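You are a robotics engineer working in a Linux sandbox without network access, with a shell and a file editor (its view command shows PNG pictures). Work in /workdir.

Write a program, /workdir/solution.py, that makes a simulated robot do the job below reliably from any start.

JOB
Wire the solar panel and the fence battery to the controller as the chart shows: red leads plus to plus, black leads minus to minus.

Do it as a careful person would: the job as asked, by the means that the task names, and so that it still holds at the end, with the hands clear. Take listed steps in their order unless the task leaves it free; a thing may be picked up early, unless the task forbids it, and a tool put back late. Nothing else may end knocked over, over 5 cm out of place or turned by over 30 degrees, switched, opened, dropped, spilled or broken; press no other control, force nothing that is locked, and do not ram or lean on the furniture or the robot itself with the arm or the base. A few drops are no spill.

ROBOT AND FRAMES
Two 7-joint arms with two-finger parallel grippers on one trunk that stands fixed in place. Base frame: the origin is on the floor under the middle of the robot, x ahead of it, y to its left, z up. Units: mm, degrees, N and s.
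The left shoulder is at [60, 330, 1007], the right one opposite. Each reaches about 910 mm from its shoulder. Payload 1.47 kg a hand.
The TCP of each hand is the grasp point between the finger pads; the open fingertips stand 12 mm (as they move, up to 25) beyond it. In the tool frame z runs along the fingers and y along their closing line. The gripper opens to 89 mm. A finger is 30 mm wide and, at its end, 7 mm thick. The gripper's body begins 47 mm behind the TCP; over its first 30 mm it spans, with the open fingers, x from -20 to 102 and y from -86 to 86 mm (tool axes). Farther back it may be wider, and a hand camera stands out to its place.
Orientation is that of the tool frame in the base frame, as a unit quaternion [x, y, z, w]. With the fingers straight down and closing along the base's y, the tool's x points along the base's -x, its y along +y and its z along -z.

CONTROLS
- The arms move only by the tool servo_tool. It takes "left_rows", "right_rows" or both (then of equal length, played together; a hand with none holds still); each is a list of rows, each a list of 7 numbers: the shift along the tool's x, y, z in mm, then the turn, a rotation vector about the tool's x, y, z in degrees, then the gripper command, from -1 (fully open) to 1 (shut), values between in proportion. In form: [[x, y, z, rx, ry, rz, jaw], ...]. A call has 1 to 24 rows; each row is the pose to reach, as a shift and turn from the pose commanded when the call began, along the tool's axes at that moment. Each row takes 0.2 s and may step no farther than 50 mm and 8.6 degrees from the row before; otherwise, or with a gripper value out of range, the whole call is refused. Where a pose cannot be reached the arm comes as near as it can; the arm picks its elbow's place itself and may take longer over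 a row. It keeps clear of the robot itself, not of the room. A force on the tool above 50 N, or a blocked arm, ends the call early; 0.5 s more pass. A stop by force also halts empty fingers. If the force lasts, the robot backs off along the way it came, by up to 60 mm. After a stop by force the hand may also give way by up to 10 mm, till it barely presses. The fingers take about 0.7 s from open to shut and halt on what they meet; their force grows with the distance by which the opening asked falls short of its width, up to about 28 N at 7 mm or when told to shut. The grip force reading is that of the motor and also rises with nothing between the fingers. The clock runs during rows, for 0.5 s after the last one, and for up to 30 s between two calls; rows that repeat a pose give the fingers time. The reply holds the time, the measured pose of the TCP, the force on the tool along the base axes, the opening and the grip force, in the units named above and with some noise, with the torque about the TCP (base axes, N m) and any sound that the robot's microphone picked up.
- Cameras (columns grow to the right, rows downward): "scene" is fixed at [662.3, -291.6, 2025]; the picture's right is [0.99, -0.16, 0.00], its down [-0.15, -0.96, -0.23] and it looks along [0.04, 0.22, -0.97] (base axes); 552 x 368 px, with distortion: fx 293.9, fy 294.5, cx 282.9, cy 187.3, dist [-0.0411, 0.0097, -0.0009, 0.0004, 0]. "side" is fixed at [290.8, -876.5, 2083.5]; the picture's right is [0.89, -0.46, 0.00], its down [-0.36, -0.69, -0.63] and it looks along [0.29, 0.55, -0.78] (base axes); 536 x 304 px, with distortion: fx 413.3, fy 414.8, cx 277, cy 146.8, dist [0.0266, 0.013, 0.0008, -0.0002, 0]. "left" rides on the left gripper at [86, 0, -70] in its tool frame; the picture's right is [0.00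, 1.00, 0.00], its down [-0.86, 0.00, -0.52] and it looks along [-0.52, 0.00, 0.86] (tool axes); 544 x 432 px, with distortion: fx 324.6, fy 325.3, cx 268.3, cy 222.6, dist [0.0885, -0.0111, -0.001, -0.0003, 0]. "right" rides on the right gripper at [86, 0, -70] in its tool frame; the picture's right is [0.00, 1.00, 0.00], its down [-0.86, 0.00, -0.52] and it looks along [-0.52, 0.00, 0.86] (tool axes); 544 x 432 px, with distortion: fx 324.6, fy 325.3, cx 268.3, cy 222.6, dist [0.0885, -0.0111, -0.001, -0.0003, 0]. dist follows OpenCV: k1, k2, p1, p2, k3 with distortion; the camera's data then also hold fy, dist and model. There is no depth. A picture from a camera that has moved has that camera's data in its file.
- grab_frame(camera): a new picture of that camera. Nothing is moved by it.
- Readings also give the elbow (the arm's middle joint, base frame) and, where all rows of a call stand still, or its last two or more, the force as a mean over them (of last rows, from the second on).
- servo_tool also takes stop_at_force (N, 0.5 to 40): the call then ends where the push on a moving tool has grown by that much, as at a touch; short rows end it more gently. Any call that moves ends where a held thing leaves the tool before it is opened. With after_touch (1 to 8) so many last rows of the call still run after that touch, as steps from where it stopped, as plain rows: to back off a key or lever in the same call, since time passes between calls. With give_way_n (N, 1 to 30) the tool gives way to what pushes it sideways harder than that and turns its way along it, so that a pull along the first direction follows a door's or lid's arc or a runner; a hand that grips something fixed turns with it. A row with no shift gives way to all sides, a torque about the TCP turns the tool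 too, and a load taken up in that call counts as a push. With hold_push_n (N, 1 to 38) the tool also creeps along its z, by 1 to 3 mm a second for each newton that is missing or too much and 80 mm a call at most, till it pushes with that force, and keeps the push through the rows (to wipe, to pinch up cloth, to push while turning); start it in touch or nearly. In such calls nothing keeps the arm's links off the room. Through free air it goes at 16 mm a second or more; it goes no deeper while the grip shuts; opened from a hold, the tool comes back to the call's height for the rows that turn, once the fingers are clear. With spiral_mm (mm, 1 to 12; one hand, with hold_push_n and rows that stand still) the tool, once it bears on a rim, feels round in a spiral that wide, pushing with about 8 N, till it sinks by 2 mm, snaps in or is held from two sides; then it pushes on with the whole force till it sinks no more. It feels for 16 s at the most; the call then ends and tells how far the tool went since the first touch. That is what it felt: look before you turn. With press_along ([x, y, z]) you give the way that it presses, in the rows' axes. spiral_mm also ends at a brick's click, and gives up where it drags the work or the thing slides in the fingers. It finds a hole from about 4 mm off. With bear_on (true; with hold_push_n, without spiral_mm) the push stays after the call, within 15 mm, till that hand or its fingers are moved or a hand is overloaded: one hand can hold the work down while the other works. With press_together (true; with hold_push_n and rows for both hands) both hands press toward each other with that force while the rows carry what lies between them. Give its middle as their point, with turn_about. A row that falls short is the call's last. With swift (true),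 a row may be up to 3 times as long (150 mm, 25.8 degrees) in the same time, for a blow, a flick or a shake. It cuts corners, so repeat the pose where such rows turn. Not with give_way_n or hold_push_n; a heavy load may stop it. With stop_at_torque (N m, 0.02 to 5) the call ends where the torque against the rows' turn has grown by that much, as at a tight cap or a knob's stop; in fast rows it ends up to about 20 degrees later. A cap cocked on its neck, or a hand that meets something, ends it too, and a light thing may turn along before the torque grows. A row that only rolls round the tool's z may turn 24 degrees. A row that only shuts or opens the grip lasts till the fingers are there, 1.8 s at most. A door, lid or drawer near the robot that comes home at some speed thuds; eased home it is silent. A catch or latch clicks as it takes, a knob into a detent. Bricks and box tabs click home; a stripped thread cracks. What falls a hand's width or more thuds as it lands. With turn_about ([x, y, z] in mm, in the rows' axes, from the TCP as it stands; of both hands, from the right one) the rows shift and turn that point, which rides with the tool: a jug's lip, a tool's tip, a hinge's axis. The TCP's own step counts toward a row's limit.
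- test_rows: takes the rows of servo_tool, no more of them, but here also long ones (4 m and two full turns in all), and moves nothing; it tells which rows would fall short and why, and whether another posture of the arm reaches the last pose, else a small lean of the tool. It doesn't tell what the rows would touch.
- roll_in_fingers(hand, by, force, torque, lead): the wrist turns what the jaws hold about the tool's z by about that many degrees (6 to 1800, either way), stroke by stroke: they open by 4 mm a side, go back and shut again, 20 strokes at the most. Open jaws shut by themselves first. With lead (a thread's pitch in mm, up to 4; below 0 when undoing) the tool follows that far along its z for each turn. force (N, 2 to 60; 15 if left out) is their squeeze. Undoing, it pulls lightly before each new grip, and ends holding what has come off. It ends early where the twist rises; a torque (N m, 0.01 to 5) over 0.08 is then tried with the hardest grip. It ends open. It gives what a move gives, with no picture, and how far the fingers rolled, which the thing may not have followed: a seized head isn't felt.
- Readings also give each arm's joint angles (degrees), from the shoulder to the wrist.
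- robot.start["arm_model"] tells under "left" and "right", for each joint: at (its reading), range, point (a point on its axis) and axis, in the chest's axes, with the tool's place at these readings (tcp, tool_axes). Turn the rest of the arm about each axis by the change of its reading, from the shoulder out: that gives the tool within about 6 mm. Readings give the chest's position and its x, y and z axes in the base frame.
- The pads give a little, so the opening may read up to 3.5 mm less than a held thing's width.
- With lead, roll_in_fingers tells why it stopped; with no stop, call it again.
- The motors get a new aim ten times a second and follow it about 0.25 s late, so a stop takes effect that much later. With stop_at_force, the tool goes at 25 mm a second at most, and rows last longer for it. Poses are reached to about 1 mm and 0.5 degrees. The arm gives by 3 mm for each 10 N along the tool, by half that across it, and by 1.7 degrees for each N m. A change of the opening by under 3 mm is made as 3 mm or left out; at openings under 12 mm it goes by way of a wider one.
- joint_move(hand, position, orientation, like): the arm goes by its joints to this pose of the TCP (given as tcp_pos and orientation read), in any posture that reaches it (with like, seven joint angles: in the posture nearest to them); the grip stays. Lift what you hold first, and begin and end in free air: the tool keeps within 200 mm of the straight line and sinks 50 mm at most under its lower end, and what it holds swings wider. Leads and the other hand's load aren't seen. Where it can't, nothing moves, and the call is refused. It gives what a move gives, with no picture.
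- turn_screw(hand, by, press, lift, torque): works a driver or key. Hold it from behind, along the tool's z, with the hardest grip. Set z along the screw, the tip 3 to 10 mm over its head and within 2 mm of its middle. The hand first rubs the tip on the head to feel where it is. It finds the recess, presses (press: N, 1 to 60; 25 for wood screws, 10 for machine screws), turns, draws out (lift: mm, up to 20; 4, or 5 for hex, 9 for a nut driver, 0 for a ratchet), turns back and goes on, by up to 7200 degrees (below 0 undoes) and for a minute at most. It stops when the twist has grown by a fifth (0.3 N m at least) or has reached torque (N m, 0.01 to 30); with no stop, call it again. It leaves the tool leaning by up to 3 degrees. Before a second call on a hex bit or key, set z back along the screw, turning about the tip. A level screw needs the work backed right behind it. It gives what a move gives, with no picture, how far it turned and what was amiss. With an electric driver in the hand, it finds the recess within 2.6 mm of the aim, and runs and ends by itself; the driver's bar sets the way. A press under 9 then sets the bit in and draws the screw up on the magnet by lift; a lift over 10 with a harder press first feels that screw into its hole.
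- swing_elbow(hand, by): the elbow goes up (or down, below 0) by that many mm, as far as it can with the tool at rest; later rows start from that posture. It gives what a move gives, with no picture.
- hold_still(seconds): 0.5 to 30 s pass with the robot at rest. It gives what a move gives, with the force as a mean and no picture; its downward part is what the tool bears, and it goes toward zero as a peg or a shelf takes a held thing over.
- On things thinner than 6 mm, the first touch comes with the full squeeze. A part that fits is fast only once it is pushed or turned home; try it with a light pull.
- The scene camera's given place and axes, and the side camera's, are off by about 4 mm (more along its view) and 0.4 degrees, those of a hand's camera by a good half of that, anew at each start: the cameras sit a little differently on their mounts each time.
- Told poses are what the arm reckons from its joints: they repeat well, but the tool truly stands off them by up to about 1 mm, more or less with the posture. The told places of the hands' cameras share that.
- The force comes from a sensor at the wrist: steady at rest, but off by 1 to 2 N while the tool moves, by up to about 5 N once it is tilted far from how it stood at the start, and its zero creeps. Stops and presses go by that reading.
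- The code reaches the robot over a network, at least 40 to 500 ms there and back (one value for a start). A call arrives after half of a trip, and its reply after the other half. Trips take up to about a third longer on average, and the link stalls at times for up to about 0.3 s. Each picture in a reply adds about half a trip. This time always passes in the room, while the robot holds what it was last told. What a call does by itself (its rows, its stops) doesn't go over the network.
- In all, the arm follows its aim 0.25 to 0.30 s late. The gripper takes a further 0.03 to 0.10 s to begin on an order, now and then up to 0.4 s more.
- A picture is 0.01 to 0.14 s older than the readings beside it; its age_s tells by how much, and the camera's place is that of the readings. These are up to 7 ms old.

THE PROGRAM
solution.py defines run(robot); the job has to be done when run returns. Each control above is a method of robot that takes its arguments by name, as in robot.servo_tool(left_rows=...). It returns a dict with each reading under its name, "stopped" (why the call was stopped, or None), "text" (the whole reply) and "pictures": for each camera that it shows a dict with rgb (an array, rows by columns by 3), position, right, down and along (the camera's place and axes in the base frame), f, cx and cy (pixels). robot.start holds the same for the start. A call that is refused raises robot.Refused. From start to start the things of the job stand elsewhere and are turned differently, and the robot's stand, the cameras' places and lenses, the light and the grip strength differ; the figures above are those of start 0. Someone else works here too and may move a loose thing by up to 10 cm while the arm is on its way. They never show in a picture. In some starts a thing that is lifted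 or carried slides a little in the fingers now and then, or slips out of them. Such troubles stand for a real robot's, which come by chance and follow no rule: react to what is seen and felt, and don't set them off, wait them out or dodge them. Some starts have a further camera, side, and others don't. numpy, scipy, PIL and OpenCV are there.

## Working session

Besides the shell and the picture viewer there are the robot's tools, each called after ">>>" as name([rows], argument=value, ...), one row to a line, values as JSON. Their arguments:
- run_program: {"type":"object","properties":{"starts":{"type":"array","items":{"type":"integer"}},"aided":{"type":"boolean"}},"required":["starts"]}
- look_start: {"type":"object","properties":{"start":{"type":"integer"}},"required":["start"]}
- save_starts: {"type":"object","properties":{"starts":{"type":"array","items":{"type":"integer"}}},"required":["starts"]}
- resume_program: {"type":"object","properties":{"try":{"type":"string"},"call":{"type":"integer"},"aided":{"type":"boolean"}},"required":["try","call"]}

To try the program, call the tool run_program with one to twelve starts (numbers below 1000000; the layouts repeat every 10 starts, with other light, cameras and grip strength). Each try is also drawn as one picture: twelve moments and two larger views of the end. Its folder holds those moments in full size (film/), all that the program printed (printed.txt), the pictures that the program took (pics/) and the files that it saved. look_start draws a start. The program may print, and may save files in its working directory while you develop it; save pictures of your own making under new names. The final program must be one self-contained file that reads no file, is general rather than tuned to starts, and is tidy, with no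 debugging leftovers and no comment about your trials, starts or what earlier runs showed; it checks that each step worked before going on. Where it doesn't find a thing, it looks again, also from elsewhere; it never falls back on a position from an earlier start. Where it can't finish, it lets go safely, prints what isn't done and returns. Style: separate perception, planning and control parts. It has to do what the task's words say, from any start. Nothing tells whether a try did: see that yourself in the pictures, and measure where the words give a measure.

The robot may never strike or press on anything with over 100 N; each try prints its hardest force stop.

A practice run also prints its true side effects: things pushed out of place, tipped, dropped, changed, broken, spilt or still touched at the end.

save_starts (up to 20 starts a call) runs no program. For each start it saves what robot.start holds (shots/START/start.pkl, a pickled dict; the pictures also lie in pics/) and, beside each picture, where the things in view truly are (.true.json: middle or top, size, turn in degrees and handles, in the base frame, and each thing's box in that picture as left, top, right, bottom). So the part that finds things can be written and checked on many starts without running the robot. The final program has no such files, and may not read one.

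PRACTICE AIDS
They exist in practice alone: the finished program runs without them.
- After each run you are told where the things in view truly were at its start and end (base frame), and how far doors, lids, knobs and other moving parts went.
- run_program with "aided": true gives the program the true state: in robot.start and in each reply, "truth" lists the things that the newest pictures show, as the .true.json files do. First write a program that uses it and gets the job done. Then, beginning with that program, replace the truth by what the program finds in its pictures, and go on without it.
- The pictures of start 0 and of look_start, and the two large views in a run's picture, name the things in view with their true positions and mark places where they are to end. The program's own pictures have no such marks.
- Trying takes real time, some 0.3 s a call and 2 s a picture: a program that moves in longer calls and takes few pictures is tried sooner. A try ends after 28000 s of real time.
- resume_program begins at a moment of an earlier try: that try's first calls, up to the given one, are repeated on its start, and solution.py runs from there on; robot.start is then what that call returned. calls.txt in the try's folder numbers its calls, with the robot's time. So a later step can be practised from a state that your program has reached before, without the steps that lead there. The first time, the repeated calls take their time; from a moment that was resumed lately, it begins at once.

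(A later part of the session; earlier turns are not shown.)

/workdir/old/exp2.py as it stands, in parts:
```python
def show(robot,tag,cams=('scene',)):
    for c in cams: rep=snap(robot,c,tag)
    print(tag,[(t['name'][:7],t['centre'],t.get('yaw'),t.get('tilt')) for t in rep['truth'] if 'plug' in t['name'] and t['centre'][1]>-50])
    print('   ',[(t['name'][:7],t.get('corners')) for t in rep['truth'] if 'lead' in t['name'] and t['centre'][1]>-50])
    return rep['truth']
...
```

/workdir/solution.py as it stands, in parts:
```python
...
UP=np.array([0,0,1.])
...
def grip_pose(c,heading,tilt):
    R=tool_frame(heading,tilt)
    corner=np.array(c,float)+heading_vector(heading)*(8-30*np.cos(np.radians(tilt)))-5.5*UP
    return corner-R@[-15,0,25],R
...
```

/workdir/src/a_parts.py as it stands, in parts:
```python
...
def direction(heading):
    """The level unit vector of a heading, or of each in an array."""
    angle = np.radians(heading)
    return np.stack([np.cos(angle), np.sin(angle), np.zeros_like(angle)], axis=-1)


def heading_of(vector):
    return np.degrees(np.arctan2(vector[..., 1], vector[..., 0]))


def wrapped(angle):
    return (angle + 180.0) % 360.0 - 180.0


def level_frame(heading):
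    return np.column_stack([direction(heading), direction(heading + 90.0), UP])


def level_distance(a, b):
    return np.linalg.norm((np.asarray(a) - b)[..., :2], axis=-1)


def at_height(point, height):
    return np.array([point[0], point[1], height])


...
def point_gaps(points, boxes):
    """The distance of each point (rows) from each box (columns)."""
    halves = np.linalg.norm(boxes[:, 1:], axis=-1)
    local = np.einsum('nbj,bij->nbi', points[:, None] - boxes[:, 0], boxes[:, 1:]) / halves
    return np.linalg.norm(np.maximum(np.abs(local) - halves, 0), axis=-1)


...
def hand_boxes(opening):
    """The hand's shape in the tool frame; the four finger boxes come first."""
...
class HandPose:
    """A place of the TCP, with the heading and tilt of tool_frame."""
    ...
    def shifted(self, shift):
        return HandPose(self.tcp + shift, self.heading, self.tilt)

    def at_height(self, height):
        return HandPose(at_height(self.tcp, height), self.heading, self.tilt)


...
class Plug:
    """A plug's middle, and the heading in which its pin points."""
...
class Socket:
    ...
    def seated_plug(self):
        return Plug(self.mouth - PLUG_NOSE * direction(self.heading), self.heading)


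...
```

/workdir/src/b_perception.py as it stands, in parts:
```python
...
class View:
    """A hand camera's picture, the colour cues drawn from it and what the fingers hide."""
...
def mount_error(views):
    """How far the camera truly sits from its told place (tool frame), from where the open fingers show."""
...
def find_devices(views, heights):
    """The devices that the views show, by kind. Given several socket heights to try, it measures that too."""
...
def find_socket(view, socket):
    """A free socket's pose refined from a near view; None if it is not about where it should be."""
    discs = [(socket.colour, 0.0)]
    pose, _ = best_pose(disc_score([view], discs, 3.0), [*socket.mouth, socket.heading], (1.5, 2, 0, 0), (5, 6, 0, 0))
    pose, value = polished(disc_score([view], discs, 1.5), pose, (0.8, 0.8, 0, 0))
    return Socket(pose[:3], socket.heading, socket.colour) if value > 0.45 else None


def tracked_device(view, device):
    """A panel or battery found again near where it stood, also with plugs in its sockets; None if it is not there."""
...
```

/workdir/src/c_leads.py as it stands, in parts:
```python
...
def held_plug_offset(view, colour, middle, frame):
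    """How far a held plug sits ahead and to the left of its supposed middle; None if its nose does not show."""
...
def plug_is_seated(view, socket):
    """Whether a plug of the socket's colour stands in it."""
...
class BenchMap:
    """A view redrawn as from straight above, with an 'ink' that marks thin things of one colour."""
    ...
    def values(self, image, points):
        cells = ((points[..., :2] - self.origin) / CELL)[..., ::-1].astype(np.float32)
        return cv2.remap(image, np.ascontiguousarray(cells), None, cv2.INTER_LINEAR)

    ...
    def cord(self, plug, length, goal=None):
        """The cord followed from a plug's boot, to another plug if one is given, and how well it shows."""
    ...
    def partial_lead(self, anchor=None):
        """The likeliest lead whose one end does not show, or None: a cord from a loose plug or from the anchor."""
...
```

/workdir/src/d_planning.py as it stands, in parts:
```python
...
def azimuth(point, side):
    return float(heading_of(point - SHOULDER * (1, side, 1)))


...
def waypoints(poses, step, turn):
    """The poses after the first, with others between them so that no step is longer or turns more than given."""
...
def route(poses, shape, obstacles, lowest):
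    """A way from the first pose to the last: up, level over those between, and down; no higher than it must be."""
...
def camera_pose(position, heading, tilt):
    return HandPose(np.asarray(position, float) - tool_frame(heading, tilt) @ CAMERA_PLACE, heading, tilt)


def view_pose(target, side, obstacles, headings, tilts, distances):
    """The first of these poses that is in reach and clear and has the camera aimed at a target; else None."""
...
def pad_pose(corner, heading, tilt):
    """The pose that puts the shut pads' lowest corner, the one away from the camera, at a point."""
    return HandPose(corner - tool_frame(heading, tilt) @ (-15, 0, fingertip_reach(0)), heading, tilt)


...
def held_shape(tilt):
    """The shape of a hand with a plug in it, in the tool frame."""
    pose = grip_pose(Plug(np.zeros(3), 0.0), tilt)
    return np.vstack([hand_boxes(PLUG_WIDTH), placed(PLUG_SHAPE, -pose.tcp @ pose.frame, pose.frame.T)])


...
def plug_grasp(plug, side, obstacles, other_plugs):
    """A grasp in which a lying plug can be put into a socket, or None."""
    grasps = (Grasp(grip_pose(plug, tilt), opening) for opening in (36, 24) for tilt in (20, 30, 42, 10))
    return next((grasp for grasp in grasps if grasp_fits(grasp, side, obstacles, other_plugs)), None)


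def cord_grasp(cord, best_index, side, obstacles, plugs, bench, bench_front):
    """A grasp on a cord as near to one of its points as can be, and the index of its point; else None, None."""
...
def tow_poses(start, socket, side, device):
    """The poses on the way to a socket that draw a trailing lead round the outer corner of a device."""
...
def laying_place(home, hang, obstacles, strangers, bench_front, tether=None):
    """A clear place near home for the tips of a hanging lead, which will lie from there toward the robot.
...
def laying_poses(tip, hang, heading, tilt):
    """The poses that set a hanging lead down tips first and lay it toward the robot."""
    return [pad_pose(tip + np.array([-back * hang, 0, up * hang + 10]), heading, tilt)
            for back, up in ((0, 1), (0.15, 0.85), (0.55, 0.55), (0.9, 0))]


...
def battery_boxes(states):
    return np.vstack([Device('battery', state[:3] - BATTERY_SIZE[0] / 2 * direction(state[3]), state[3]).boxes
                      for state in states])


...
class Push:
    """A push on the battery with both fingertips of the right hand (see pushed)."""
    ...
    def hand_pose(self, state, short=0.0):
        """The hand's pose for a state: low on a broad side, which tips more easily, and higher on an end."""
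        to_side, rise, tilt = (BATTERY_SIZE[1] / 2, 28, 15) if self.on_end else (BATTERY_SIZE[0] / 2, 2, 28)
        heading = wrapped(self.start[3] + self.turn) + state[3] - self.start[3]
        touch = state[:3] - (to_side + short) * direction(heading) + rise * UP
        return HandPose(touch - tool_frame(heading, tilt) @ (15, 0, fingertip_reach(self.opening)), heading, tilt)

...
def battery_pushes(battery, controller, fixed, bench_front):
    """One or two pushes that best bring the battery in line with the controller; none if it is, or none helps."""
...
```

View /workdir/view/a.png

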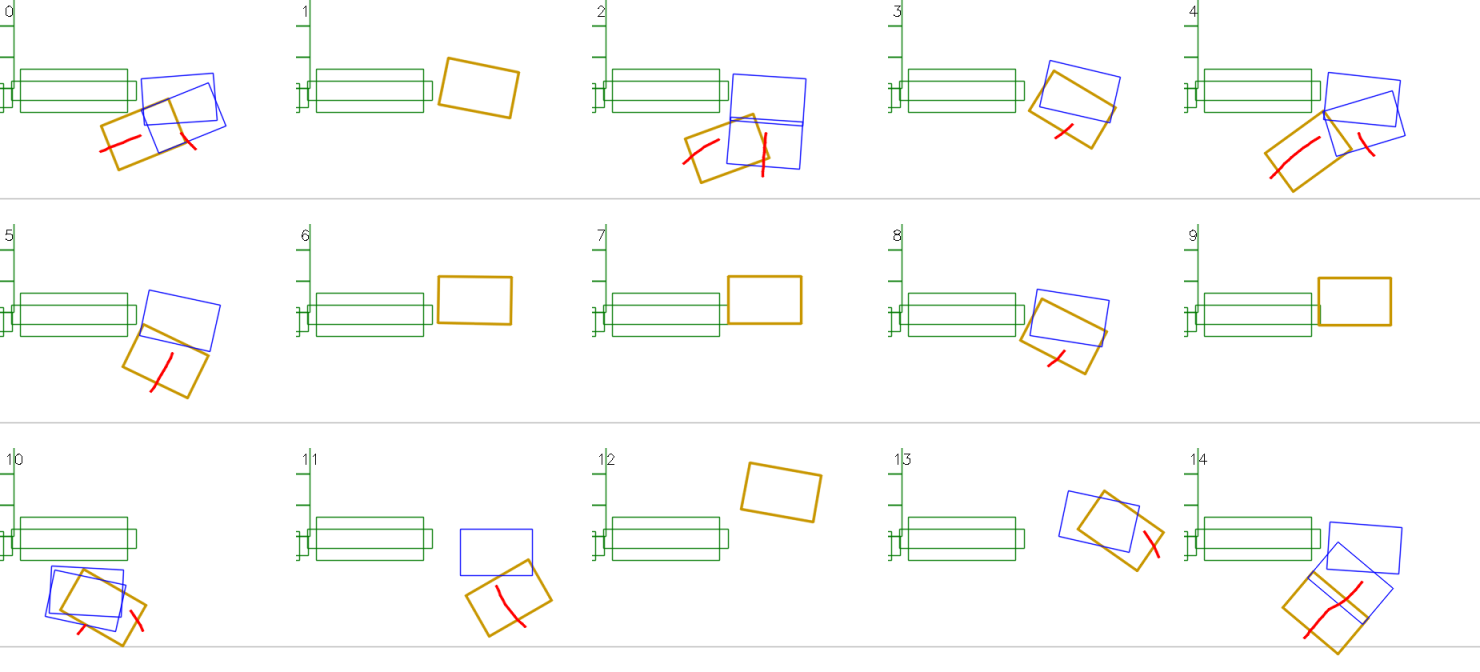

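```bash
cd /workdir; cat > src/e_control.py <<'E'

# ============================================================================
# Control
# ============================================================================

GUARD_FORCE = 12.0          # ends any slow move near the things on the bench


class Setback(Exception):
    """A step has not worked out; the job recovers from it and tries again."""


class Arm:
    """One arm with its gripper and camera, and their latest readings."""

    def __init__(self, robot, side):
        self.robot, self.side = robot, side
        self.name = 'left' if side == LEFT else 'right'
        self.asked_opening = FULL_OPENING
        self.mount_error = np.zeros(3)
        self.read(robot.start)

    def read(self, reply):
        self.reply = reply
        self.frame = Rotation.from_quat(reply[f'{self.name}_orientation']).as_matrix()
        self.pose = HandPose(np.array(reply[f'{self.name}_tcp_pos'], float),
                             float(wrapped(heading_of(self.frame[:, 1]) + 90.0)),
                             float(np.degrees(np.arctan2(self.frame[2, 0], -self.frame[2, 2]))))
        self.force = np.array(reply[f'{self.name}_ft_force'], float)
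        self.opening = reply[f'{self.name}_width']

    def call(self, control, **arguments):
        try:
            self.read(control(**arguments))
        except self.robot.Refused as refusal:
            raise Setback(f'a move was refused ({refusal})') from None

    def move(self, *poses, step=36.0, rest=0, **options):
        """Pass through poses; False if the move was stopped or fell short."""
        way = waypoints([self.pose, *poses], step, 7.0) + [poses[-1] if poses else self.pose] * rest
        jaw = 1 - 2 * self.asked_opening / FULL_OPENING
        for first in range(0, len(way), 24):
            part = way[first:first + 24]
            rows = [[*((pose.tcp - self.pose.tcp) @ self.frame).tolist(),
                     *Rotation.from_matrix(self.frame.T @ pose.frame).as_rotvec(degrees=True).tolist(), jaw]
                    for pose in part]
            self.call(self.robot.servo_tool, **{f'{self.name}_rows': rows}, **options)
            if self.reply['stopped'] or np.linalg.norm(self.pose.tcp - part[-1].tcp) > 12:
                return False
        return True

    def shift(self, shift, **options):
        return self.move(self.pose.shifted(shift), **options)

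    def go(self, *poses, **options):
        """Pass through poses, and take it as a setback if that fails."""
        if not self.move(*poses, **options):
            raise Setback(self.reply['stopped'] or 'the arm fell short of its goal')

    def creep(self, *poses):
        self.go(*poses, step=20, stop_at_force=GUARD_FORCE)

    def travel(self, goal, obstacles, bench):
        """Take the empty hand to a pose high over the bench."""
        shape = hand_boxes(max(self.opening, self.asked_opening))
        self.go(*route([self.pose, goal], shape, obstacles, bench + TRAVEL_HEIGHT))

    def swing(self, pose):
        """Go by the joints to a pose in free air, with the elbow up and the wrist roll near its middle."""
        turn = azimuth(pose.tcp, self.side)
        self.call(self.robot.joint_move, hand=self.name, position=pose.tcp.tolist(),
                  orientation=Rotation.from_matrix(pose.frame).as_quat().tolist(),
                  like=[-self.side * turn, 10, 0, 110, 0, 30, self.side * (pose.heading - turn)])

    def grip(self, opening):
        self.asked_opening = opening
        self.move(rest=2)

    @property
    def holds_plug(self):
        return self.asked_opening == 0 and abs(self.opening - PLUG_WIDTH) < 2.5

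    def look(self):
        self.call(self.robot.grab_frame, camera=self.name)
        return View(self.reply['pictures'][self.name], self.pose.tcp, self.frame, self.opening, self.mount_error)

    def calibrate(self, views):
        """Correct the camera's place, in these views and all later ones, by where they show the open fingers."""
        error, _ = mount_error(views)
        self.mount_error = self.mount_error + error
        for view in views:
            view.position = view.position + view.tool @ error


def take(arm, grasp, obstacles, bench, lift):
    """Come down on a grasp until the fingertips touch, rise by lift and shut; gives the height over the plan's."""
    arm.asked_opening = grasp.opening
    arm.travel(grasp.pose.at_height(bench + TRAVEL_HEIGHT), obstacles, bench)
    arm.creep(grasp.pose.shifted(18 * UP))
    arm.move(grasp.pose.shifted(-7 * UP), step=2, stop_at_force=4)
    if arm.pose.tcp[2] - grasp.pose.tcp[2] > 6:
        raise Setback('the fingers came down on something')
    arm.shift(lift * UP)
    arm.grip(0)
    return arm.pose.tcp[2] - grasp.pose.tcp[2]


def let_go(arm, opening, away):
    """Open the fingers a little and draw the hand off."""
    arm.grip(opening)
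    arm.shift(away, step=20)


def feel_into_socket(arm, touch):
    """From the pose at which the pin's tip meets the socket's face, find the hole."""
    ahead = direction(touch.heading)
    arm.creep(touch.shifted(-12 * ahead), touch.shifted(-4 * ahead))
    arm.move(touch.shifted(7 * ahead), step=1.5, stop_at_force=7)
    for width in (4, 10, None):
        if (arm.pose.tcp - touch.tcp) @ ahead > 3.5:
            return
        if width is not None:
            arm.move(rest=2, hold_push_n=9, spiral_mm=width, press_along=(ahead @ arm.frame).tolist())
    raise Setback('the pin did not find its socket')


def push_home(arm, ahead, unloaded):
    """Push a plug on in small steps, easing any sideways load; True once it is heard to snap in."""
    start = arm.pose.tcp
    while 'snap' not in arm.reply['text']:
        load = arm.force - unloaded
        if -load @ ahead > 26 or (arm.pose.tcp - start) @ ahead > 18 or arm.opening < PLUG_WIDTH - 3:
            return False
        sideways = load - (load @ ahead) * ahead
        arm.shift(2 * ahead + np.clip(0.08 * sideways, -0.5, 0.5) * (np.linalg.norm(sideways) > 5), step=1, rest=2)
    return True


def ease_off(arm, ahead, unloaded):
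    """Take back the push that the arm's own give has stored."""
    arm.shift(0.3 * min((arm.force - unloaded) @ ahead, 0) * ahead, step=2, rest=2)


def holds_against_pull(arm, ahead):
    """Whether a plug stays in its socket under a light pull."""
    start, before = arm.pose.tcp, arm.force
    arm.shift(-3 * ahead, step=1, rest=2)
    held = (start - arm.pose.tcp) @ ahead < 2.2 and (arm.force - before) @ ahead > 2
    arm.shift(3 * ahead, step=1.5)
    return held


def slide_battery(arm, push, obstacles, bench):
    """Make a push and draw the hand off again."""
    states = push.states
    start = push.hand_pose(states[0], short=12)
    arm.asked_opening = push.opening
    arm.travel(start.at_height(bench + TRAVEL_HEIGHT), obstacles, bench)
    arm.creep(start)
    arm.move(*[push.hand_pose(state, short=-3) for state in states], stop_at_force=36)
    arm.shift(-14 * direction(arm.pose.heading), step=7)

E
cat > src/f_job.py <<'E'

# ============================================================================
# The job
# ============================================================================

DEVICE_ON = {LEFT: 'panel', RIGHT: 'battery'}
COLOURS_ON = {LEFT: ('black', 'red'), RIGHT: ('red', 'black')}      # the inner sockets first
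ATTEMPTS = 10               # for each lead, in each round
ROUNDS = 3
CLEAR_LEAD = 1.15           # the score above which a lead is taken as found


@dataclass(frozen=True)
class Terminal:
    """One of the eight sockets: the side whose arm and leads serve it, its colour and the device it is on."""
    side: int
    colour: str
    kind: str

    def __str__(self):
        pair = f' {DEVICE_ON[self.side]}' if self.kind == 'controller' else ''
        return f"the {self.kind}'s{pair} {'plus' if self.colour == 'red' else 'minus'} socket"


def terminals(side, colour):
    return [Terminal(side, colour, kind) for kind in ('controller', DEVICE_ON[side])]


TERMINALS = [terminal for side in (RIGHT, LEFT) for colour in COLOURS_ON[side] for terminal in terminals(side, colour)]


class Job:
    """What is known of the bench, and the steps that wire it."""

    def __init__(self, robot):
        self.arms = {side: Arm(robot, side) for side in (LEFT, RIGHT)}
        self.devices = {}
        self.seated = set()
        self.bench = None

    # ---- What is known -----------------------------------------------------

    def socket(self, terminal):
        return self.devices[terminal.kind].socket(terminal.colour, terminal.side if terminal.kind == 'controller' else 0)

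    def anchor(self, side, colour):
        """The plug of a lead that is seated already, or None."""
        return next((self.socket(end).seated_plug for end in terminals(side, colour) if end in self.seated), None)

    def device_boxes(self, *but):
        return np.vstack([device.boxes for kind, device in self.devices.items() if kind not in but])

    @property
    def obstacles(self):
        return np.vstack([self.device_boxes(), *(self.socket(end).seated_plug.boxes for end in self.seated)])

    @property
    def bench_front(self):
        return self.devices['controller'].face[0] - WORK_STRIP

    def place(self, ahead, left, up=0.0):
        """A point measured from the bench under the middle of the controller's face."""
        return at_height(self.devices['controller'].face, self.bench) + (ahead, left, up)

    # ---- Looking -----------------------------------------------------------

    def survey(self):
        """Find the three devices and the bench's height, and calibrate both cameras on the way."""
        for attempt in range(3):
            back, up, skew = -25.0 * attempt, 40.0 * attempt, (0, 15, -15)[attempt]
            views = {}
            for side, spots in ((LEFT, ((510, 200, -15), (530, 20, -25))), (RIGHT, ((510, -230, 10), (530, -50, 20)))):
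                arm = self.arms[side]
                views[side] = []
                for x, y, heading in spots:
                    arm.go(camera_pose((x + back, y, 1040 + up), heading + skew, 50))
                    views[side].append(arm.look())
                self.park(arm)
                arm.calibrate(views[side] + [arm.look()])
            controller = find_devices(views[LEFT], np.arange(700.0, 861.0, 8.0)).get('controller')
            if controller is None:
                continue
            self.bench = controller.face[2] + 3 - SOCKET_HEIGHT
            heights = [self.bench + SOCKET_HEIGHT]
            found = {side: find_devices(views[side], heights) for side in views}
            self.devices = {**self.devices, **found[RIGHT], **found[LEFT]}
            if len(self.devices) == 3:
                return
        missing = {'controller', 'panel', 'battery'} - set(self.devices)
        raise Setback(f"cannot find the {' or the '.join(sorted(missing))}")

    def look_at(self, arm, target, headings, tilts, distances):
        """A view of a target from the first pose that suits, or None if none does."""
        pose = view_pose(target, arm.side, self.device_boxes(), headings, tilts, distances)
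        if pose is None:
            return None
        arm.asked_opening = FULL_OPENING
        arm.travel(pose, self.obstacles, self.bench)
        return arm.look()

    def find_battery(self):
        """Measure the battery's pose afresh, since it stands loose."""
        arm, known = self.arms[RIGHT], self.devices['battery']
        looks = [(known.face, known.heading)] + [(self.place(x, y, SOCKET_HEIGHT), heading) for x, y, heading in (
            (-40, -220, 0), (-60, -120, 25), (0, -300, -25), (-60, -120, -25), (60, -260, 25))]
        for target, heading in looks:
            view = self.look_at(arm, target, (heading, 0), (58, 48), (290, 350))
            if view is not None:
                battery = tracked_device(view, known) or find_devices([view], [known.face[2]]).get('battery')
                if battery is not None:
                    self.devices['battery'] = battery
                    return
        raise Setback('cannot find the battery')

    def bench_map(self, view, colour, middle, reach):
        seated = [self.socket(end).seated_plug for end in self.seated]
        area = (middle[0] - reach, middle[0] + reach, middle[1] - reach, middle[1] + reach)
        return BenchMap(view, colour, self.bench, self.device_boxes(), seated, area)

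    def find_leads(self, side, wanted):
        """The unfinished leads of a side by colour, looking from more places until the wanted ones show."""
        colours = [colour for colour in COLOURS_ON[side] if not self.seated.issuperset(terminals(side, colour))]
        spots = [(-100, 390), (40, 390), (-110, 200), (-130, 520), (130, 300), (-120, 40)]
        if any(self.anchor(side, colour) is not None for colour in wanted):
            spots.insert(0, (-110, 240))
        leads, maps = {}, []
        for count, (x, y) in enumerate(spots, 1):
            target = self.place(x, side * y)
            view = self.look_at(self.arms[side], target, (0, -side * 25, side * 25), (33, 42), (380, 320))
            for colour in colours if view is not None else ():
                maps.append(self.bench_map(view, colour, target, 330))
                lead = maps[-1].lead(self.anchor(side, colour))
                if lead is not None and lead.score > (leads[colour].score if colour in leads else CLEAR_LEAD):
                    leads[colour] = lead
            if all(colour in leads and (count > 1 or leads[colour].score > 1.45) for colour in wanted):
                return leads
        for colour in set(wanted) - set(leads):
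            parts = [chart.partial_lead(self.anchor(side, colour)) for chart in maps if chart.colour == colour]
            parts = [part for part in parts if part is not None and part.score > 0.4]
            if parts:
                leads[colour] = max(parts, key=lambda part: part.score)
        return leads

    def hover(self, arm, colour, point, heading, attempt):
        """The map of a near view of a point that is about to be grasped; each attempt looks from another side."""
        heading = heading + (0, 30, -30)[attempt % 3]
        view = self.look_at(arm, point, (heading, 0, -arm.side * 40), (33, 45, 55), (245, 300, 360))
        if view is None:
            raise Setback('there is no place from which to look closely')
        return self.bench_map(view, colour, point, 70)

    def check_sockets(self, side):
        """Look at the sockets of a side and forget any plug that is not in its socket after all."""
        arm = self.arms[side]
        for kind in ('controller', DEVICE_ON[side]):
            doubtful = [end for end in self.seated if end.side == side and end.kind == kind]
            for turn in (0, 30, -30):
                if not doubtful:
                    break
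                socket = self.socket(doubtful[0])
                view = self.look_at(arm, socket.seated_plug.middle, (socket.heading + turn,), (48, 56), (240, 300))
                doubtful = [end for end in doubtful if view is None or not plug_is_seated(view, self.socket(end))]
            self.seated.difference_update(doubtful)

    # ---- Making room -------------------------------------------------------

    def line_up_battery(self):
        """Slide the battery beside the controller if it stands in the way, after taking leads out of its path."""
        arm = self.arms[RIGHT]
        for attempt in range(7):
            self.find_battery()
            pushes = battery_pushes(self.devices['battery'], self.devices['controller'],
                                    self.device_boxes('battery'), self.bench_front)
            if not pushes:
                return
            sweep = np.vstack([battery_boxes(push.states[1:]) for push in pushes])
            leads = self.find_leads(RIGHT, [colour for colour in COLOURS_ON[RIGHT] if not self.anchor(RIGHT, colour)])
            in_path = [colour for colour, lead in leads.items() if point_gaps(lead.points, sweep).min() < 3]
            if in_path and attempt < 4:
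                self.relay(arm, in_path[0], leads, attempt, keep_clear=sweep)
            else:
                slide_battery(arm, pushes[0], self.obstacles, self.bench)
                self.rise(arm, TRAVEL_HEIGHT)

    def relay(self, arm, colour, leads, attempt, keep_clear=()):
        """Lift a lead by its cord and lay it down where its plugs are easy to take."""
        side, lead, anchor = arm.side, leads[colour], self.anchor(arm.side, colour)
        last = len(lead.cord) - 1
        plugs = [plug for each in leads.values() for plug in each.plugs]
        grasp, index = cord_grasp(lead.cord, last // 2 if anchor is None else 5, side, self.obstacles, plugs,
                                  self.bench, self.bench_front)
        if grasp is None:
            raise Setback(f'the {colour} cord cannot be reached')
        hang = CORD_STEP * (max(index, last - index) if anchor is None else index) + 2 * PLUG_TIP
        home = at_height(self.socket(terminals(side, colour)[1]).mouth, self.bench) + (-45, side * 60, 0)
        strangers = np.vstack([np.zeros((0, 3)), *(each.points for each in leads.values() if each is not lead)])
        tether = None if anchor is None else (anchor.boot, CORD_STEP * (last - index))
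        tip = laying_place(home, hang, np.vstack([self.obstacles, *([keep_clear] if len(keep_clear) else [])]),
                           strangers, self.bench_front, tether)
        ends = (lead.cord[0] + lead.cord[-1]) / 2 if anchor is None else lead.cord[0]
        heading = np.clip(wrapped(grasp.pose.heading - heading_of(ends - lead.cord[index])), -95, 95)
        take(arm, grasp, self.obstacles, self.bench, lift=0.8)
        if not 0.8 < arm.opening < 2 * CORD_WIDTH - 2:
            raise Setback(f'the fingers missed the {colour} cord')
        laying = laying_poses(tip, hang, float(heading), 10.0)
        over = self.bench + hang + (BATTERY_SIZE[2] + 35 if anchor is None else 0)
        arm.creep(*route([arm.pose, laying[0]], hand_boxes(0), self.obstacles, over), *laying[1:])
        let_go(arm, 26, 40 * UP)

    # ---- Wiring ------------------------------------------------------------

    def wire(self, side, colour):
        """Seat both plugs of a lead, trying again after each setback."""
        arm = self.arms[side]
        for attempt in range(ATTEMPTS):
            open_ends = [end for end in terminals(side, colour) if end not in self.seated]
            if not open_ends:
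                return
            try:
                self.unwind(arm)
                if side == RIGHT:
                    self.line_up_battery()
                self.connect(arm, open_ends[0], attempt)
            except Setback as setback:
                print(f'Setback at {open_ends[0]}: {setback}')
                self.recover(arm)

    def connect(self, arm, terminal, attempt):
        """Bring a loose plug into a socket, or else lay its lead out so that the next attempt can."""
        side, colour = terminal.side, terminal.colour
        leads = self.find_leads(side, [colour])
        if colour not in leads:
            raise Setback(f'cannot find the {colour} lead')
        plugs = [plug for lead in leads.values() for plug in lead.plugs]
        for plug in sorted(leads[colour].plugs, key=lambda plug: side * plug.middle[1]):
            others = [other for other in plugs if other is not plug]
            if plug.middle[0] > self.bench_front and plug_grasp(plug, side, self.obstacles, others):
                break
        else:
            self.relay(arm, colour, leads, attempt)
            return
        near = [seen for seen in self.hover(arm, colour, plug.middle, plug.heading, attempt).plugs(3)
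                if seen.score > 0.45 and level_distance(seen.middle, plug.middle) < 20
                and abs(wrapped(seen.heading - plug.heading)) < 35]
        if not near:
            raise Setback(f'the {colour} plug is not where it was seen')
        grasp = plug_grasp(near[0], side, self.obstacles, others) or plug_grasp(plug, side, self.obstacles, others)
        rise = take(arm, grasp, self.obstacles, self.bench, lift=1.5)
        if not arm.holds_plug:
            raise Setback(f'the fingers missed the {colour} plug')
        socket, tilt = self.socket(terminal), grasp.pose.tilt
        poses = tow_poses(arm.pose, socket, side, self.devices[DEVICE_ON[side]])
        if self.anchor(side, colour) is not None:
            poses = [poses[0], poses[-1]]
        arm.creep(*route(poses, held_shape(tilt), self.obstacles, self.bench + TOW_HEIGHT))
        self.insert(arm, socket, tilt, rise)
        self.seated.add(terminal)
        let_go(arm, 24, 60 * UP - 15 * direction(socket.heading))

    def insert(self, arm, socket, tilt, rise):
        """Line the held plug up with a socket by sight, push it home and try it."""
        if not arm.holds_plug:
            raise Setback('the plug has slipped out of the fingers')
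        view = arm.look()
        level = grip_pose(Plug(np.zeros(3), 0.0), tilt).shifted(rise * UP)
        frame = arm.frame @ level.frame.T
        offset = held_plug_offset(view, socket.colour, arm.pose.tcp - frame @ level.tcp, frame)
        socket = find_socket(view, socket)
        if socket is None or offset is None:
            raise Setback('the socket does not show where it was' if socket is None else 'the held plug does not show')
        ahead = direction(socket.heading)
        middle = socket.mouth - level_frame(socket.heading) @ (offset + (PLUG_TIP, 0, -0.5 - rise))
        touch = grip_pose(Plug(middle, socket.heading), tilt)
        arm.creep(touch.shifted(-20 * ahead))
        unloaded = arm.force
        feel_into_socket(arm, touch)
        snapped = push_home(arm, ahead, unloaded)
        ease_off(arm, ahead, unloaded)
        if not (snapped and holds_against_pull(arm, ahead)):
            raise Setback('the plug did not go home')

    # ---- Resting and recovering --------------------------------------------

    def rise(self, arm, height):
        if arm.pose.tcp[2] < self.bench + height:
            arm.move(arm.pose.at_height(self.bench + height), step=25)

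    def unwind(self, arm):
        """Bring the arm back to its plain posture, high over its side of the bench."""
        self.rise(arm, 260)
        arm.swing(HandPose(self.place(-170, arm.side * 300, 270), 0.0, 33.0))

    def park(self, arm):
        if self.bench is not None:
            self.rise(arm, 260)
        arm.swing(HandPose(np.array([450.0, arm.side * 450.0, 1050.0]), arm.side * 10.0, 20.0))

    def recover(self, arm):
        """Lay down whatever the hand holds, open it and lift it clear."""
        try:
            if arm.asked_opening == 0 and arm.opening > 0.8 and arm.pose.tcp[2] > self.bench + 35:
                arm.shift(-40 * direction(arm.pose.heading), step=5)
                low = pad_pose(at_height(arm.pose.tcp, self.bench + 3), arm.pose.heading, 20.0)
                arm.move(low, step=15, stop_at_force=6)
            if arm.asked_opening == 0:
                arm.grip(26)
            self.rise(arm, TRAVEL_HEIGHT)
        except Setback as setback:
            print(f'Setback while letting go: {setback}')

    def carry_out(self):
        for arm in self.arms.values():
            self.park(arm)
        self.survey()
        for _ in range(ROUNDS):
            for side in (RIGHT, LEFT):
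                if any(end.side == side and end not in self.seated for end in TERMINALS):
                    for colour in COLOURS_ON[side]:
                        self.wire(side, colour)
                    self.check_sockets(side)
                    self.park(self.arms[side])
            if self.seated.issuperset(TERMINALS):
                return


def run(robot):
    job = Job(robot)
    try:
        job.carry_out()
    except Setback as setback:
        print(f'Giving up: {setback}')
        for arm in job.arms.values():
            job.recover(arm)
    empty = [str(terminal) for terminal in TERMINALS if terminal not in job.seated]
    print(f"Not done: no plug in {', '.join(empty)}." if empty else 'Done: all eight plugs are seated.')
E
cat > dev.py <<'E'


# ---- development tracing ----
import pickle as _pk, time as _tm, traceback as _tb
_LOG=[]; _T={'t':0,'truth':[],'n':0,'pic':0}; _OUT=open('trace.txt','w')
def _p(*a):
    print('%4d %5.0fs'%(_T['n'],_T['t']),*a,file=_OUT,flush=True)
def _f(v):
    if isinstance(v,Plug): return 'P(%s %.0f s%.2f)'%(np.round(v.middle,1),v.heading,v.score)
    if isinstance(v,Lead): return 'L(%s s%.2f)'%(' '.join(map(_f,v.plugs)),v.score)
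    if isinstance(v,Device): return '%s(%s %.1f)'%(v.kind,np.round(v.face,1),v.heading)
    if isinstance(v,Socket): return 'S(%s %.1f)'%(np.round(v.mouth,1),v.heading)
    if isinstance(v,HandPose): return 'H(%s %.0f %.0f)'%(np.round(v.tcp),v.heading,v.tilt)
    if isinstance(v,Grasp): return 'G(%s %d)'%(_f(v.pose),v.opening)
    if isinstance(v,Push): return 'Push(%d %.2f %d)'%(v.turn,v.bend,v.length)
    if isinstance(v,dict): return '{'+', '.join('%s:%s'%(k,_f(x)) for k,x in v.items())+'}'
    if isinstance(v,(list,tuple)): return '['+', '.join(map(_f,v))+']'
    if isinstance(v,np.ndarray): return str(np.round(v,1)) if v.size<6 else '..'
    if isinstance(v,float): return '%.1f'%v
    if isinstance(v,(str,int,Terminal,bool,np.bool_,type(None))): return str(v)
    return '.'
def _truth():
    return ' '.join('%s%s/%d%s'%(t['name'][0] if 'plug' in t['name'] else 'BAT',[int(c) for c in t['centre']],wrapped(t['yaw']+90),'' if t['tilt'] in(0,90) else '~%d'%t['tilt']) for t in _T['truth'] if 'lead' not in t['name'])
def _wrap(owner,name,before=False,truth=False):
    fn=getattr(owner,name,None) if owner else globals().get(name)
    if fn is None: return
    def w(*a,**k):
        if before: _p('>',name,*[x for x in map(_f,a) if x not in('.','..')])
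        r=fn(*a,**k)
        if not before: _p('  ',name,'=',_f(r),('| '+_truth()) if truth else '')
        return r
    setattr(owner,name,w) if owner else globals().__setitem__(name,w)
for _n in 'mount_error find_devices tracked_device battery_pushes take find_socket held_plug_offset push_home holds_against_pull plug_is_seated laying_place cord_grasp'.split(): _wrap(None,_n,truth=_n in('tracked_device',))
for _n in 'connect relay check_sockets recover insert'.split(): _wrap(Job,_n,before=True)
_wrap(None,'take',before=True); _wrap(Job,'find_leads',truth=True)
_pl=BenchMap.plugs
def _plugs(s,most=6):
    r=_pl(s,most)
    if most==3: _p('   hover',_f(r[:2]),'|',_truth())
    return r
BenchMap.plugs=_plugs
_call=Arm.call
def _c(s,control,**k):
    _T['n']+=1; _call(s,control,**k); r=s.reply; _T['t']=r['time_s']
    if 'camera' in k:
        _T['truth']=r.get('truth',[]); _T['pic']+=1
        import sys as _s; tag='/'.join(f.f_code.co_name for f in [x[0] for x in _tb.walk_stack(None)][1:6] if f.f_code.co_name not in('w','look'))
        _LOG.append(dict(tag=tag,n=_T['n'],pic=dict(r['pictures'][k['camera']]),tcp=s.pose.tcp,tool=s.frame,opening=s.opening,err=s.mount_error,truth=_T['truth'],side=s.side))
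        _p('   pic',_T['pic'],tag.split('/')[0:2],_f(s.pose))
    else:
        rows=k.get(s.name+'_rows'); heard=[l for l in r['text'].split('\n') if l.startswith('heard')]
        small=rows and max(np.linalg.norm(x[:3]) for x in rows)<12
        if r['stopped'] or heard or small or np.linalg.norm(s.force)>6:
            _p('      .',np.round(s.pose.tcp,1),'f',s.force,'w',s.opening,(r['stopped'] or '')[:60],*heard,*[x for x in k if x=='spiral_mm'])
Arm.call=_c
_run=run; _print=print
def run(robot):
    globals()['print']=lambda *a,**k:(_print(*a,**k),_p('!!',*a)) if 'file' not in k else _print(*a,**k)
    try: _run(robot)
    finally: _pk.dump(_LOG,open('log.pkl','wb')); _print('time',_T['t'],'calls',_T['n'])
E
cat > build.sh <<'E'
#!/bin/bash
cd /workdir; python - "$@" <<'P'
import sys
parts=[open('src/%s.py'%n).read().strip('\n') for n in 'a_parts b_perception c_leads d_planning e_control f_job'.split()]
s='\n\n\n'.join(parts)+'\n'
for extra in sys.argv[1:]: s+=open(extra).read()
open('solution.py','w').write(s); compile(s,'solution.py','exec'); print(len(s.split('\n')),'lines')
P
E
chmod +x build.sh; ./build.sh dev.py; python -m pyflakes solution.py 2>&1 | head
```

```text
1450 lines
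python3.13: No module named pyflakes
```

>>> run_program(starts=[9], aided=true)

```text
start 9: the program crashed; ended at 10 s after 4 calls; force stops 0; side effects: none; picture: runs/013_start9/film.png
truly, at the start (base frame, mm): red lead middle [615.0, 555.0, 743.0]; red plug middle [725.0, 570.0, 747.0], turned -96.0 degrees; red plug middle [719.0, 516.0, 747.0], turned -96.0 degrees; black lead middle [625.0, 337.0, 743.0]; black plug middle [710.0, 409.0, 747.0], turned -63.0 degrees; black plug middle [734.0, 361.0, 747.0], turned -63.0 degrees; red lead middle [547.0, -276.0, 743.0]; red plug middle [635.0, -208.0, 747.0], turned -66.0 degrees; red plug middle [657.0, -257.0, 747.0], turned -66.0 degrees; black lead middle [786.0, -461.0, 743.0]; black plug middle [881.0, -403.0, 747.0], turned -72.0 degrees; black plug middle [897.0, -454.0, 747.0], turned -72.0 degrees
truly, at the end (base frame, mm): red lead middle [615.0, 555.0, 743.0]; red plug middle [725.0, 570.0, 747.0], turned -96.0 degrees; red plug middle [719.0, 516.0, 747.0], turned -96.0 degrees; black lead middle [625.0, 337.0, 743.0]; black plug middle [710.0, 409.0, 747.0], turned -63.0 degrees; black plug middle [734.0, 361.0, 747.0], turned -63.0 degrees; red lead middle [547.0, -276.0, 743.0]; red plug middle [635.0, -208.0, 747.0], turned -66.0 degrees; red plug middle [657.0, -257.0, 747.0], turned -66.0 degrees; black lead middle [786.0, -461.0, 743.0]; black plug middle [881.0, -403.0, 747.0], turned -72.0 degrees; black plug middle [897.0, -454.0, 747.0], turned -72.0 degrees
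time 9.2 calls 4
Traceback (most recent call last):
  File "solution.py", line 1448, in run
    try: _run(robot)
         ~~~~^^^^^^^
  File "solution.py", line 1383, in run
    job.carry_out()
    ~~~~~~~~~~~~~^^
  File "solution.py", line 1368, in carry_out
    self.survey()
    ~~~~~~~~~~~^^
  File "solution.py", line 1131, in survey
    views[side].append(arm.look())
                       ~~~~~~~~^^
  File "solution.py", line 976, in look
    self.call(self.robot.grab_frame, camera=self.name)
    ~~~~~~~~~^^^^^^^^^^^^^^^^^^^^^^^^^^^^^^^^^^^^^^^^^
  File "solution.py", line 1433, in _c
    _T['n']+=1; _call(s,control,**k); r=s.reply; _T['t']=r['time_s']
                ~~~~~^^^^^^^^^^^^^^^
  File "solution.py", line 926, in call
    self.read(control(**arguments))
    ~~~~~~~~~^^^^^^^^^^^^^^^^^^^^^^
  File "solution.py", line 917, in read
    self.frame = Rotation.from_quat(reply[f'{self.name}_orientation']).as_matrix()
                                    ~~~~~^^^^^^^^^^^^^^^^^^^^^^^^^^^^
KeyError: 'left_orientation'
```

```bash
cd /workdir; python - <<'E'
import pickle
L=pickle.load(open('runs/012_start9/log.pkl','rb'))
tag,cam,p,r=L[0]; print({k:(v if k!='truth' else '...') for k,v in r.items()}); print({k:v for k,v in p.items() if k!='rgb'})
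E
wc -l src/*
```

```text
{'stopped': None, 'text': 'taken', 'taken': '', 'truth': '...'}
{'position': array([ 649.4, -201. , 1000.6]), 'right': array([-0.0024, -1.    , -0.0033]), 'down': array([-1.    ,  0.0024,  0.0022]), 'along': array([-0.0022,  0.0033, -1.    ]), 'f': 324.6, 'cx': 268.3, 'cy': 222.6, 'fy': 325.3, 'dist': array([ 0.0885, -0.0111, -0.001 , -0.0003,  0.    ]), 'model': 'radial', 'age_s': 0.115}
  213 src/a_parts.py
  220 src/b_perception.py
  186 src/c_leads.py
  273 src/d_planning.py
  162 src/e_control.py
  335 src/f_job.py
 1389 total
```

```bash
cd /workdir; python - <<'E'
p='src/e_control.py'; s=open(p).read()
s=s.replace('''        self.call(self.robot.grab_frame, camera=self.name)
        return View(self.reply['pictures'][self.name], self.pose.tcp, self.frame, self.opening, self.mount_error)
''','''        picture = self.robot.grab_frame(camera=self.name)['pictures'][self.name]
        return View(picture, self.pose.tcp, self.frame, self.opening, self.mount_error)
''')
open(p,'w').write(s)
s=open('dev.py').read()
a=s.index("_call=Arm.call"); b=s.index("_run=run")
s=s[:a]+'''_call=Arm.call
def _c(s,control,**k):
    _T['n']+=1; _call(s,control,**k); r=s.reply; _T['t']=r['time_s']
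    rows=k.get(s.name+'_rows'); heard=[l for l in r['text'].split('\\n') if l.startswith('heard')]
    small=rows and max(np.linalg.norm(x[:3]) for x in rows)<12
    if r['stopped'] or heard or small or np.linalg.norm(s.force)>6:
        _p('      .',np.round(s.pose.tcp,1),'f',s.force,'w',s.opening,(r['stopped'] or '')[:60],*heard,*[x for x in k if x=='spiral_mm'])
Arm.call=_c
def _look(s):
    r=s.robot.grab_frame(camera=s.name); _T['n']+=1; _T['truth']=r.get('truth',[]); _T['pic']+=1; pic=r['pictures'][s.name]
    tag=[f.f_code.co_name for f in [x[0] for x in _tb.walk_stack(_tb.sys._getframe())][1:6] if f.f_code.co_name not in('w','look_at')][0]
    _LOG.append(dict(tag=tag,n=_T['n'],pic=dict(pic),tcp=s.pose.tcp,tool=s.frame,opening=s.opening,err=s.mount_error,truth=_T['truth'],side=s.side))
    _p('   pic',_T['pic'],tag,_f(s.pose))
    return View(pic,s.pose.tcp,s.frame,s.opening,s.mount_error)
Arm.look=_look
'''+s[b:]
open('dev.py','w').write(s)
E
./build.sh dev.py
```

```text
1451 lines
```

>>> run_program(starts=[9], aided=true)

```text
start 9: the program ran to its end; ended at 546 s after 251 calls; force stops 0; side effects: none; picture: runs/014_start9/film.png
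truly, at the start (base frame, mm): red lead middle [615.0, 555.0, 743.0]; red plug middle [725.0, 570.0, 747.0], turned -96.0 degrees; red plug middle [719.0, 516.0, 747.0], turned -96.0 degrees; black lead middle [625.0, 337.0, 743.0]; black plug middle [710.0, 409.0, 747.0], turned -63.0 degrees; black plug middle [734.0, 361.0, 747.0], turned -63.0 degrees; red lead middle [547.0, -276.0, 743.0]; red plug middle [635.0, -208.0, 747.0], turned -66.0 degrees; red plug middle [657.0, -257.0, 747.0], turned -66.0 degrees; black lead middle [786.0, -461.0, 743.0]; black plug middle [881.0, -403.0, 747.0], turned -72.0 degrees; black plug middle [897.0, -454.0, 747.0], turned -72.0 degrees
truly, at the end (base frame, mm): red lead middle [584.0, 190.0, 760.0]; red plug middle [687.0, 265.0, 778.0], turned -90.0 degrees; red plug middle [687.0, 114.0, 778.0], turned -90.0 degrees; black lead middle [602.0, 144.0, 761.0]; black plug middle [686.0, 70.0, 778.0], turned -90.0 degrees; black plug middle [686.0, 220.0, 778.0], turned -90.0 degrees; red lead middle [597.0, -70.0, 759.0]; red plug middle [687.0, 10.0, 778.0], turned -89.0 degrees; red plug middle [711.0, -139.0, 778.0], turned -91.0 degrees; black lead middle [596.0, -115.0, 761.0]; black plug middle [687.0, -35.0, 778.0], turned -89.0 degrees; black plug middle [709.0, -184.0, 778.0], turned -91.0 degrees
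Done: all eight plugs are seated.
time 546.2 calls 251
```

```bash
cd /workdir; cp solution.py old/first_full.py; grep -v '      \. ' runs/014_start9/trace.txt | cut -c1-260 | head -70
```

```text
   4     9s    pic 1 survey H([510. 200. 930.] -14 50)
   6    12s    pic 2 survey H([527.  20. 929.] -25 50)
   8    15s    pic 3 survey H([ 451.  450. 1050.] 10 20)
   8    15s    mount_error = [[ 1.4  0.6 -0.2], .] 
  10    18s    pic 4 survey H([ 507. -230.  929.] 10 50)
  12    20s    pic 5 survey H([529. -51. 929.] 20 50)
  14    24s    pic 6 survey H([ 451. -449. 1050.] -10 20)
  14    24s    mount_error = [[1.  2.5 1.8], .] 
  14    24s    find_devices = {panel:panel([704.4 245.9 771.8] 0.2), controller:controller([701.9  41.9 776. ] 0.2), battery:battery([ 730.1 -162.8  771.1] -0.4)} 
  14    24s    find_devices = {panel:panel([699.4 244.5 779. ] 0.0), controller:controller([700.3  42.3 779. ] 0.5), battery:battery([ 724.5 -157.5  779. ] -0.2)} 
  14    24s    find_devices = {battery:battery([ 725.6 -162.1  779. ] -0.5), controller:controller([702.1  39.1 779. ] -0.2)} 
  17    31s    pic 7 find_battery H([ 606. -157.  928.] 0 58)
  17    31s    tracked_device = battery([ 725. -162.  779.] -0.5) | r[725, 570, 747]/-6 r[719, 516, 747]/-6 b[710, 409, 747]/27 b[734, 361, 747]/27 r[635, -208, 747]/24 r[657, -257, 747]/24 b[881, -403, 747]/18 b[897, -454, 747]/18 BAT[771, -162, 793]/0
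  17    31s    battery_pushes = [] 
  17    31s > connect the controller's battery plus socket 0
  19    34s    pic 8 find_leads H([ 552. -348. 1015.] -0 33)
  19    34s    find_leads = {red:L(P([ 636.7 -210.1  748. ] 23 s1.13) P([ 657.9 -258.7  748. ] 24 s1.12) s2.06)} | r[725, 570, 747]/-6 r[719, 516, 747]/-6 b[710, 409, 747]/27 b[734, 361, 747]/27 r[635, -208, 747]/24 r[657, -257, 747]/24 b[881, -403, 747]/18 b[
  21    39s    pic 9 hover H([ 599. -227.  886.] 23 33)
  21    39s    hover [P([ 636.1 -207.9  748. ] 24 s1.23), P([ 657.3 -256.9  748. ] 23 s1.20)] | r[725, 570, 747]/-6 r[719, 516, 747]/-6 b[710, 409, 747]/27 b[734, 361, 747]/27 r[635, -208, 747]/24 r[657, -257, 747]/24 b[881, -403, 747]/18 b[897, -454, 747]/18 
  21    39s > take G(H([ 622. -214.  771.] 24 20) 36) 741.0
  26    51s    take = -0.7 
  27    64s > insert S([700.6  12.3 779. ] 0.5) 20 -0.7
  28    64s    pic 10 insert H([624.  12. 814.] 1 42)
  28    64s    held_plug_offset = [1.5 0.  0. ] 
  28    64s    find_socket = S([700.6  10.1 779. ] 0.5) 
  37    80s    push_home = True 
  40    85s    holds_against_pull = True 
  46    95s    pic 11 find_battery H([ 608. -161.  927.] -0 58)
  46    95s    tracked_device = battery([ 725.5 -162.   779. ] -0.8) | r[725, 570, 747]/-6 r[719, 516, 747]/-6 b[710, 409, 747]/27 b[734, 361, 747]/27 r[687, 10, 778]/1~91 r[645, -186, 747]/-47 b[881, -403, 747]/18 b[897, -454, 747]/18 BAT[771, -162, 793]/0
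  46    95s    battery_pushes = [] 
  46    95s > connect the battery's plus socket 1
  48    98s    pic 12 find_leads H([ 542. -198. 1016.] -0 33)
  48    98s    find_leads = {red:L(P([ 646.5 -185.5  748. ] -49 s1.19) s2.06)} | r[725, 570, 747]/-6 r[719, 516, 747]/-6 b[710, 409, 747]/27 b[734, 361, 747]/27 r[687, 10, 778]/1~91 r[645, -186, 747]/-47 b[881, -403, 747]/18 b[897, -454, 747]/18 BAT[771, -162,
  50   103s    pic 13 hover H([ 607. -171.  888.] -19 33)
  50   103s    hover [P([ 645.5 -185.5  748. ] -50 s1.25), P([ 590.7 -128.3  748. ] 138 s0.42)] | r[725, 570, 747]/-6 r[719, 516, 747]/-6 b[710, 409, 747]/27 b[734, 361, 747]/27 r[687, 10, 778]/1~91 r[645, -186, 747]/-47 b[881, -403, 747]/18 b[897, -454, 747]/
  50   103s > take G(H([ 635. -174.  771.] -50 20) 36) 741.0
  55   117s    take = -1.7 
  56   121s > insert S([ 725.8 -139.5  779. ] -0.8) 20 -1.7
  57   121s    pic 14 insert H([ 650. -138.  814.] -1 42)
  57   121s    held_plug_offset = [3. 0. 0.] 
  57   121s    find_socket = S([ 725.  -139.3  779. ] -0.8) 
  66   137s    push_home = True 
  69   142s    holds_against_pull = True 
  75   152s    pic 15 find_battery H([ 608. -161.  928.] -1 58)
  75   152s    tracked_device = battery([ 725.3 -162.1  779. ] -0.2) | r[725, 570, 747]/-6 r[719, 516, 747]/-6 b[710, 409, 747]/27 b[734, 361, 747]/27 r[687, 10, 778]/1~91 r[711, -139, 778]/-1 b[881, -403, 747]/18 b[897, -454, 747]/18 BAT[771, -162, 793]/0
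  75   152s    battery_pushes = [] 
  75   152s > connect the controller's battery minus socket 0
  77   155s    pic 16 find_leads H([ 552. -347. 1014.] -0 33)
  79   158s    pic 17 find_leads H([ 694. -347. 1016.] -0 33)
  79   158s    find_leads = {black:L(P([ 897.1 -455.3  748. ] 16 s0.87) P([ 880.7 -403.3  748. ] 18 s0.81) s1.50)} | r[725, 570, 747]/-6 r[719, 516, 747]/-6 b[710, 409, 747]/27 b[734, 361, 747]/27 r[687, 10, 778]/1~91 r[711, -139, 778]/-1 b[881, -403, 747]/18 
  81   162s    pic 18 hover H([ 841. -416.  887.] 18 33)
  81   162s    hover [P([ 896.9 -453.7  748. ] 18 s0.86), P([ 881.1 -402.7  748. ] 18 s0.79)] | r[725, 570, 747]/-6 r[719, 516, 747]/-6 b[710, 409, 747]/27 b[734, 361, 747]/27 r[687, 10, 778]/1~91 r[711, -139, 778]/-1 b[881, -403, 747]/18 b[897, -454, 747]/18 
  81   162s > take G(H([ 861. -409.  771.] 18 42) 36) 741.0
  86   175s    take = -1.7 
  88   203s > insert S([700.9 -32.7 779. ] 0.5) 42 -1.7
  89   203s    pic 19 insert H([625. -33. 814.] 1 42)
  89   203s    held_plug_offset = [-0.5  0.   0. ] 
  89   203s    find_socket = S([700.5 -34.7 779. ] 0.5) 
  97   218s    push_home = True 
 100   222s    holds_against_pull = True 
 106   234s    pic 20 find_battery H([ 608. -162.  927.] -1 58)
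 106   234s    tracked_device = battery([ 725.3 -162.   779. ] -0.3) | r[725, 570, 747]/-6 r[719, 516, 747]/-6 b[710, 409, 747]/27 b[734, 361, 747]/27 r[687, 10, 778]/1~91 r[711, -139, 778]/-1 b[687, -35, 778]/1 b[622, -223, 747]/-52 BAT[771, -162, 793]/0
 106   234s    battery_pushes = [] 
 106   234s > connect the battery's minus socket 1
 108   237s    pic 21 find_leads H([ 543. -198. 1015.] 0 33)
 108   237s    find_leads = {black:L(P([ 622.9 -222.3  748. ] -54 s0.84) s1.55)} | r[725, 570, 747]/-6 r[719, 516, 747]/-6 b[710, 409, 747]/27 b[734, 361, 747]/27 r[687, 10, 778]/1~91 r[711, -139, 778]/-1 b[687, -35, 778]/1 b[622, -223, 747]/-52 BAT[771, -162,
 110   241s    pic 22 hover H([ 584. -205.  887.] -24 33)
 110   241s    hover [P([ 621.3 -222.7  748. ] -54 s0.88), P([ 579.3 -175.5  748. ] 138 s0.50)] | r[725, 570, 747]/-6 r[719, 516, 747]/-6 b[710, 409, 747]/27 b[734, 361, 747]/27 r[687, 10, 778]/1~91 r[711, -139, 778]/-1 b[687, -35, 778]/1 b[622, -223, 747]/-52
 110   241s > take G(H([ 612. -210.  771.] -54 20) 36) 741.0
 115   254s    take = -1.6 
```

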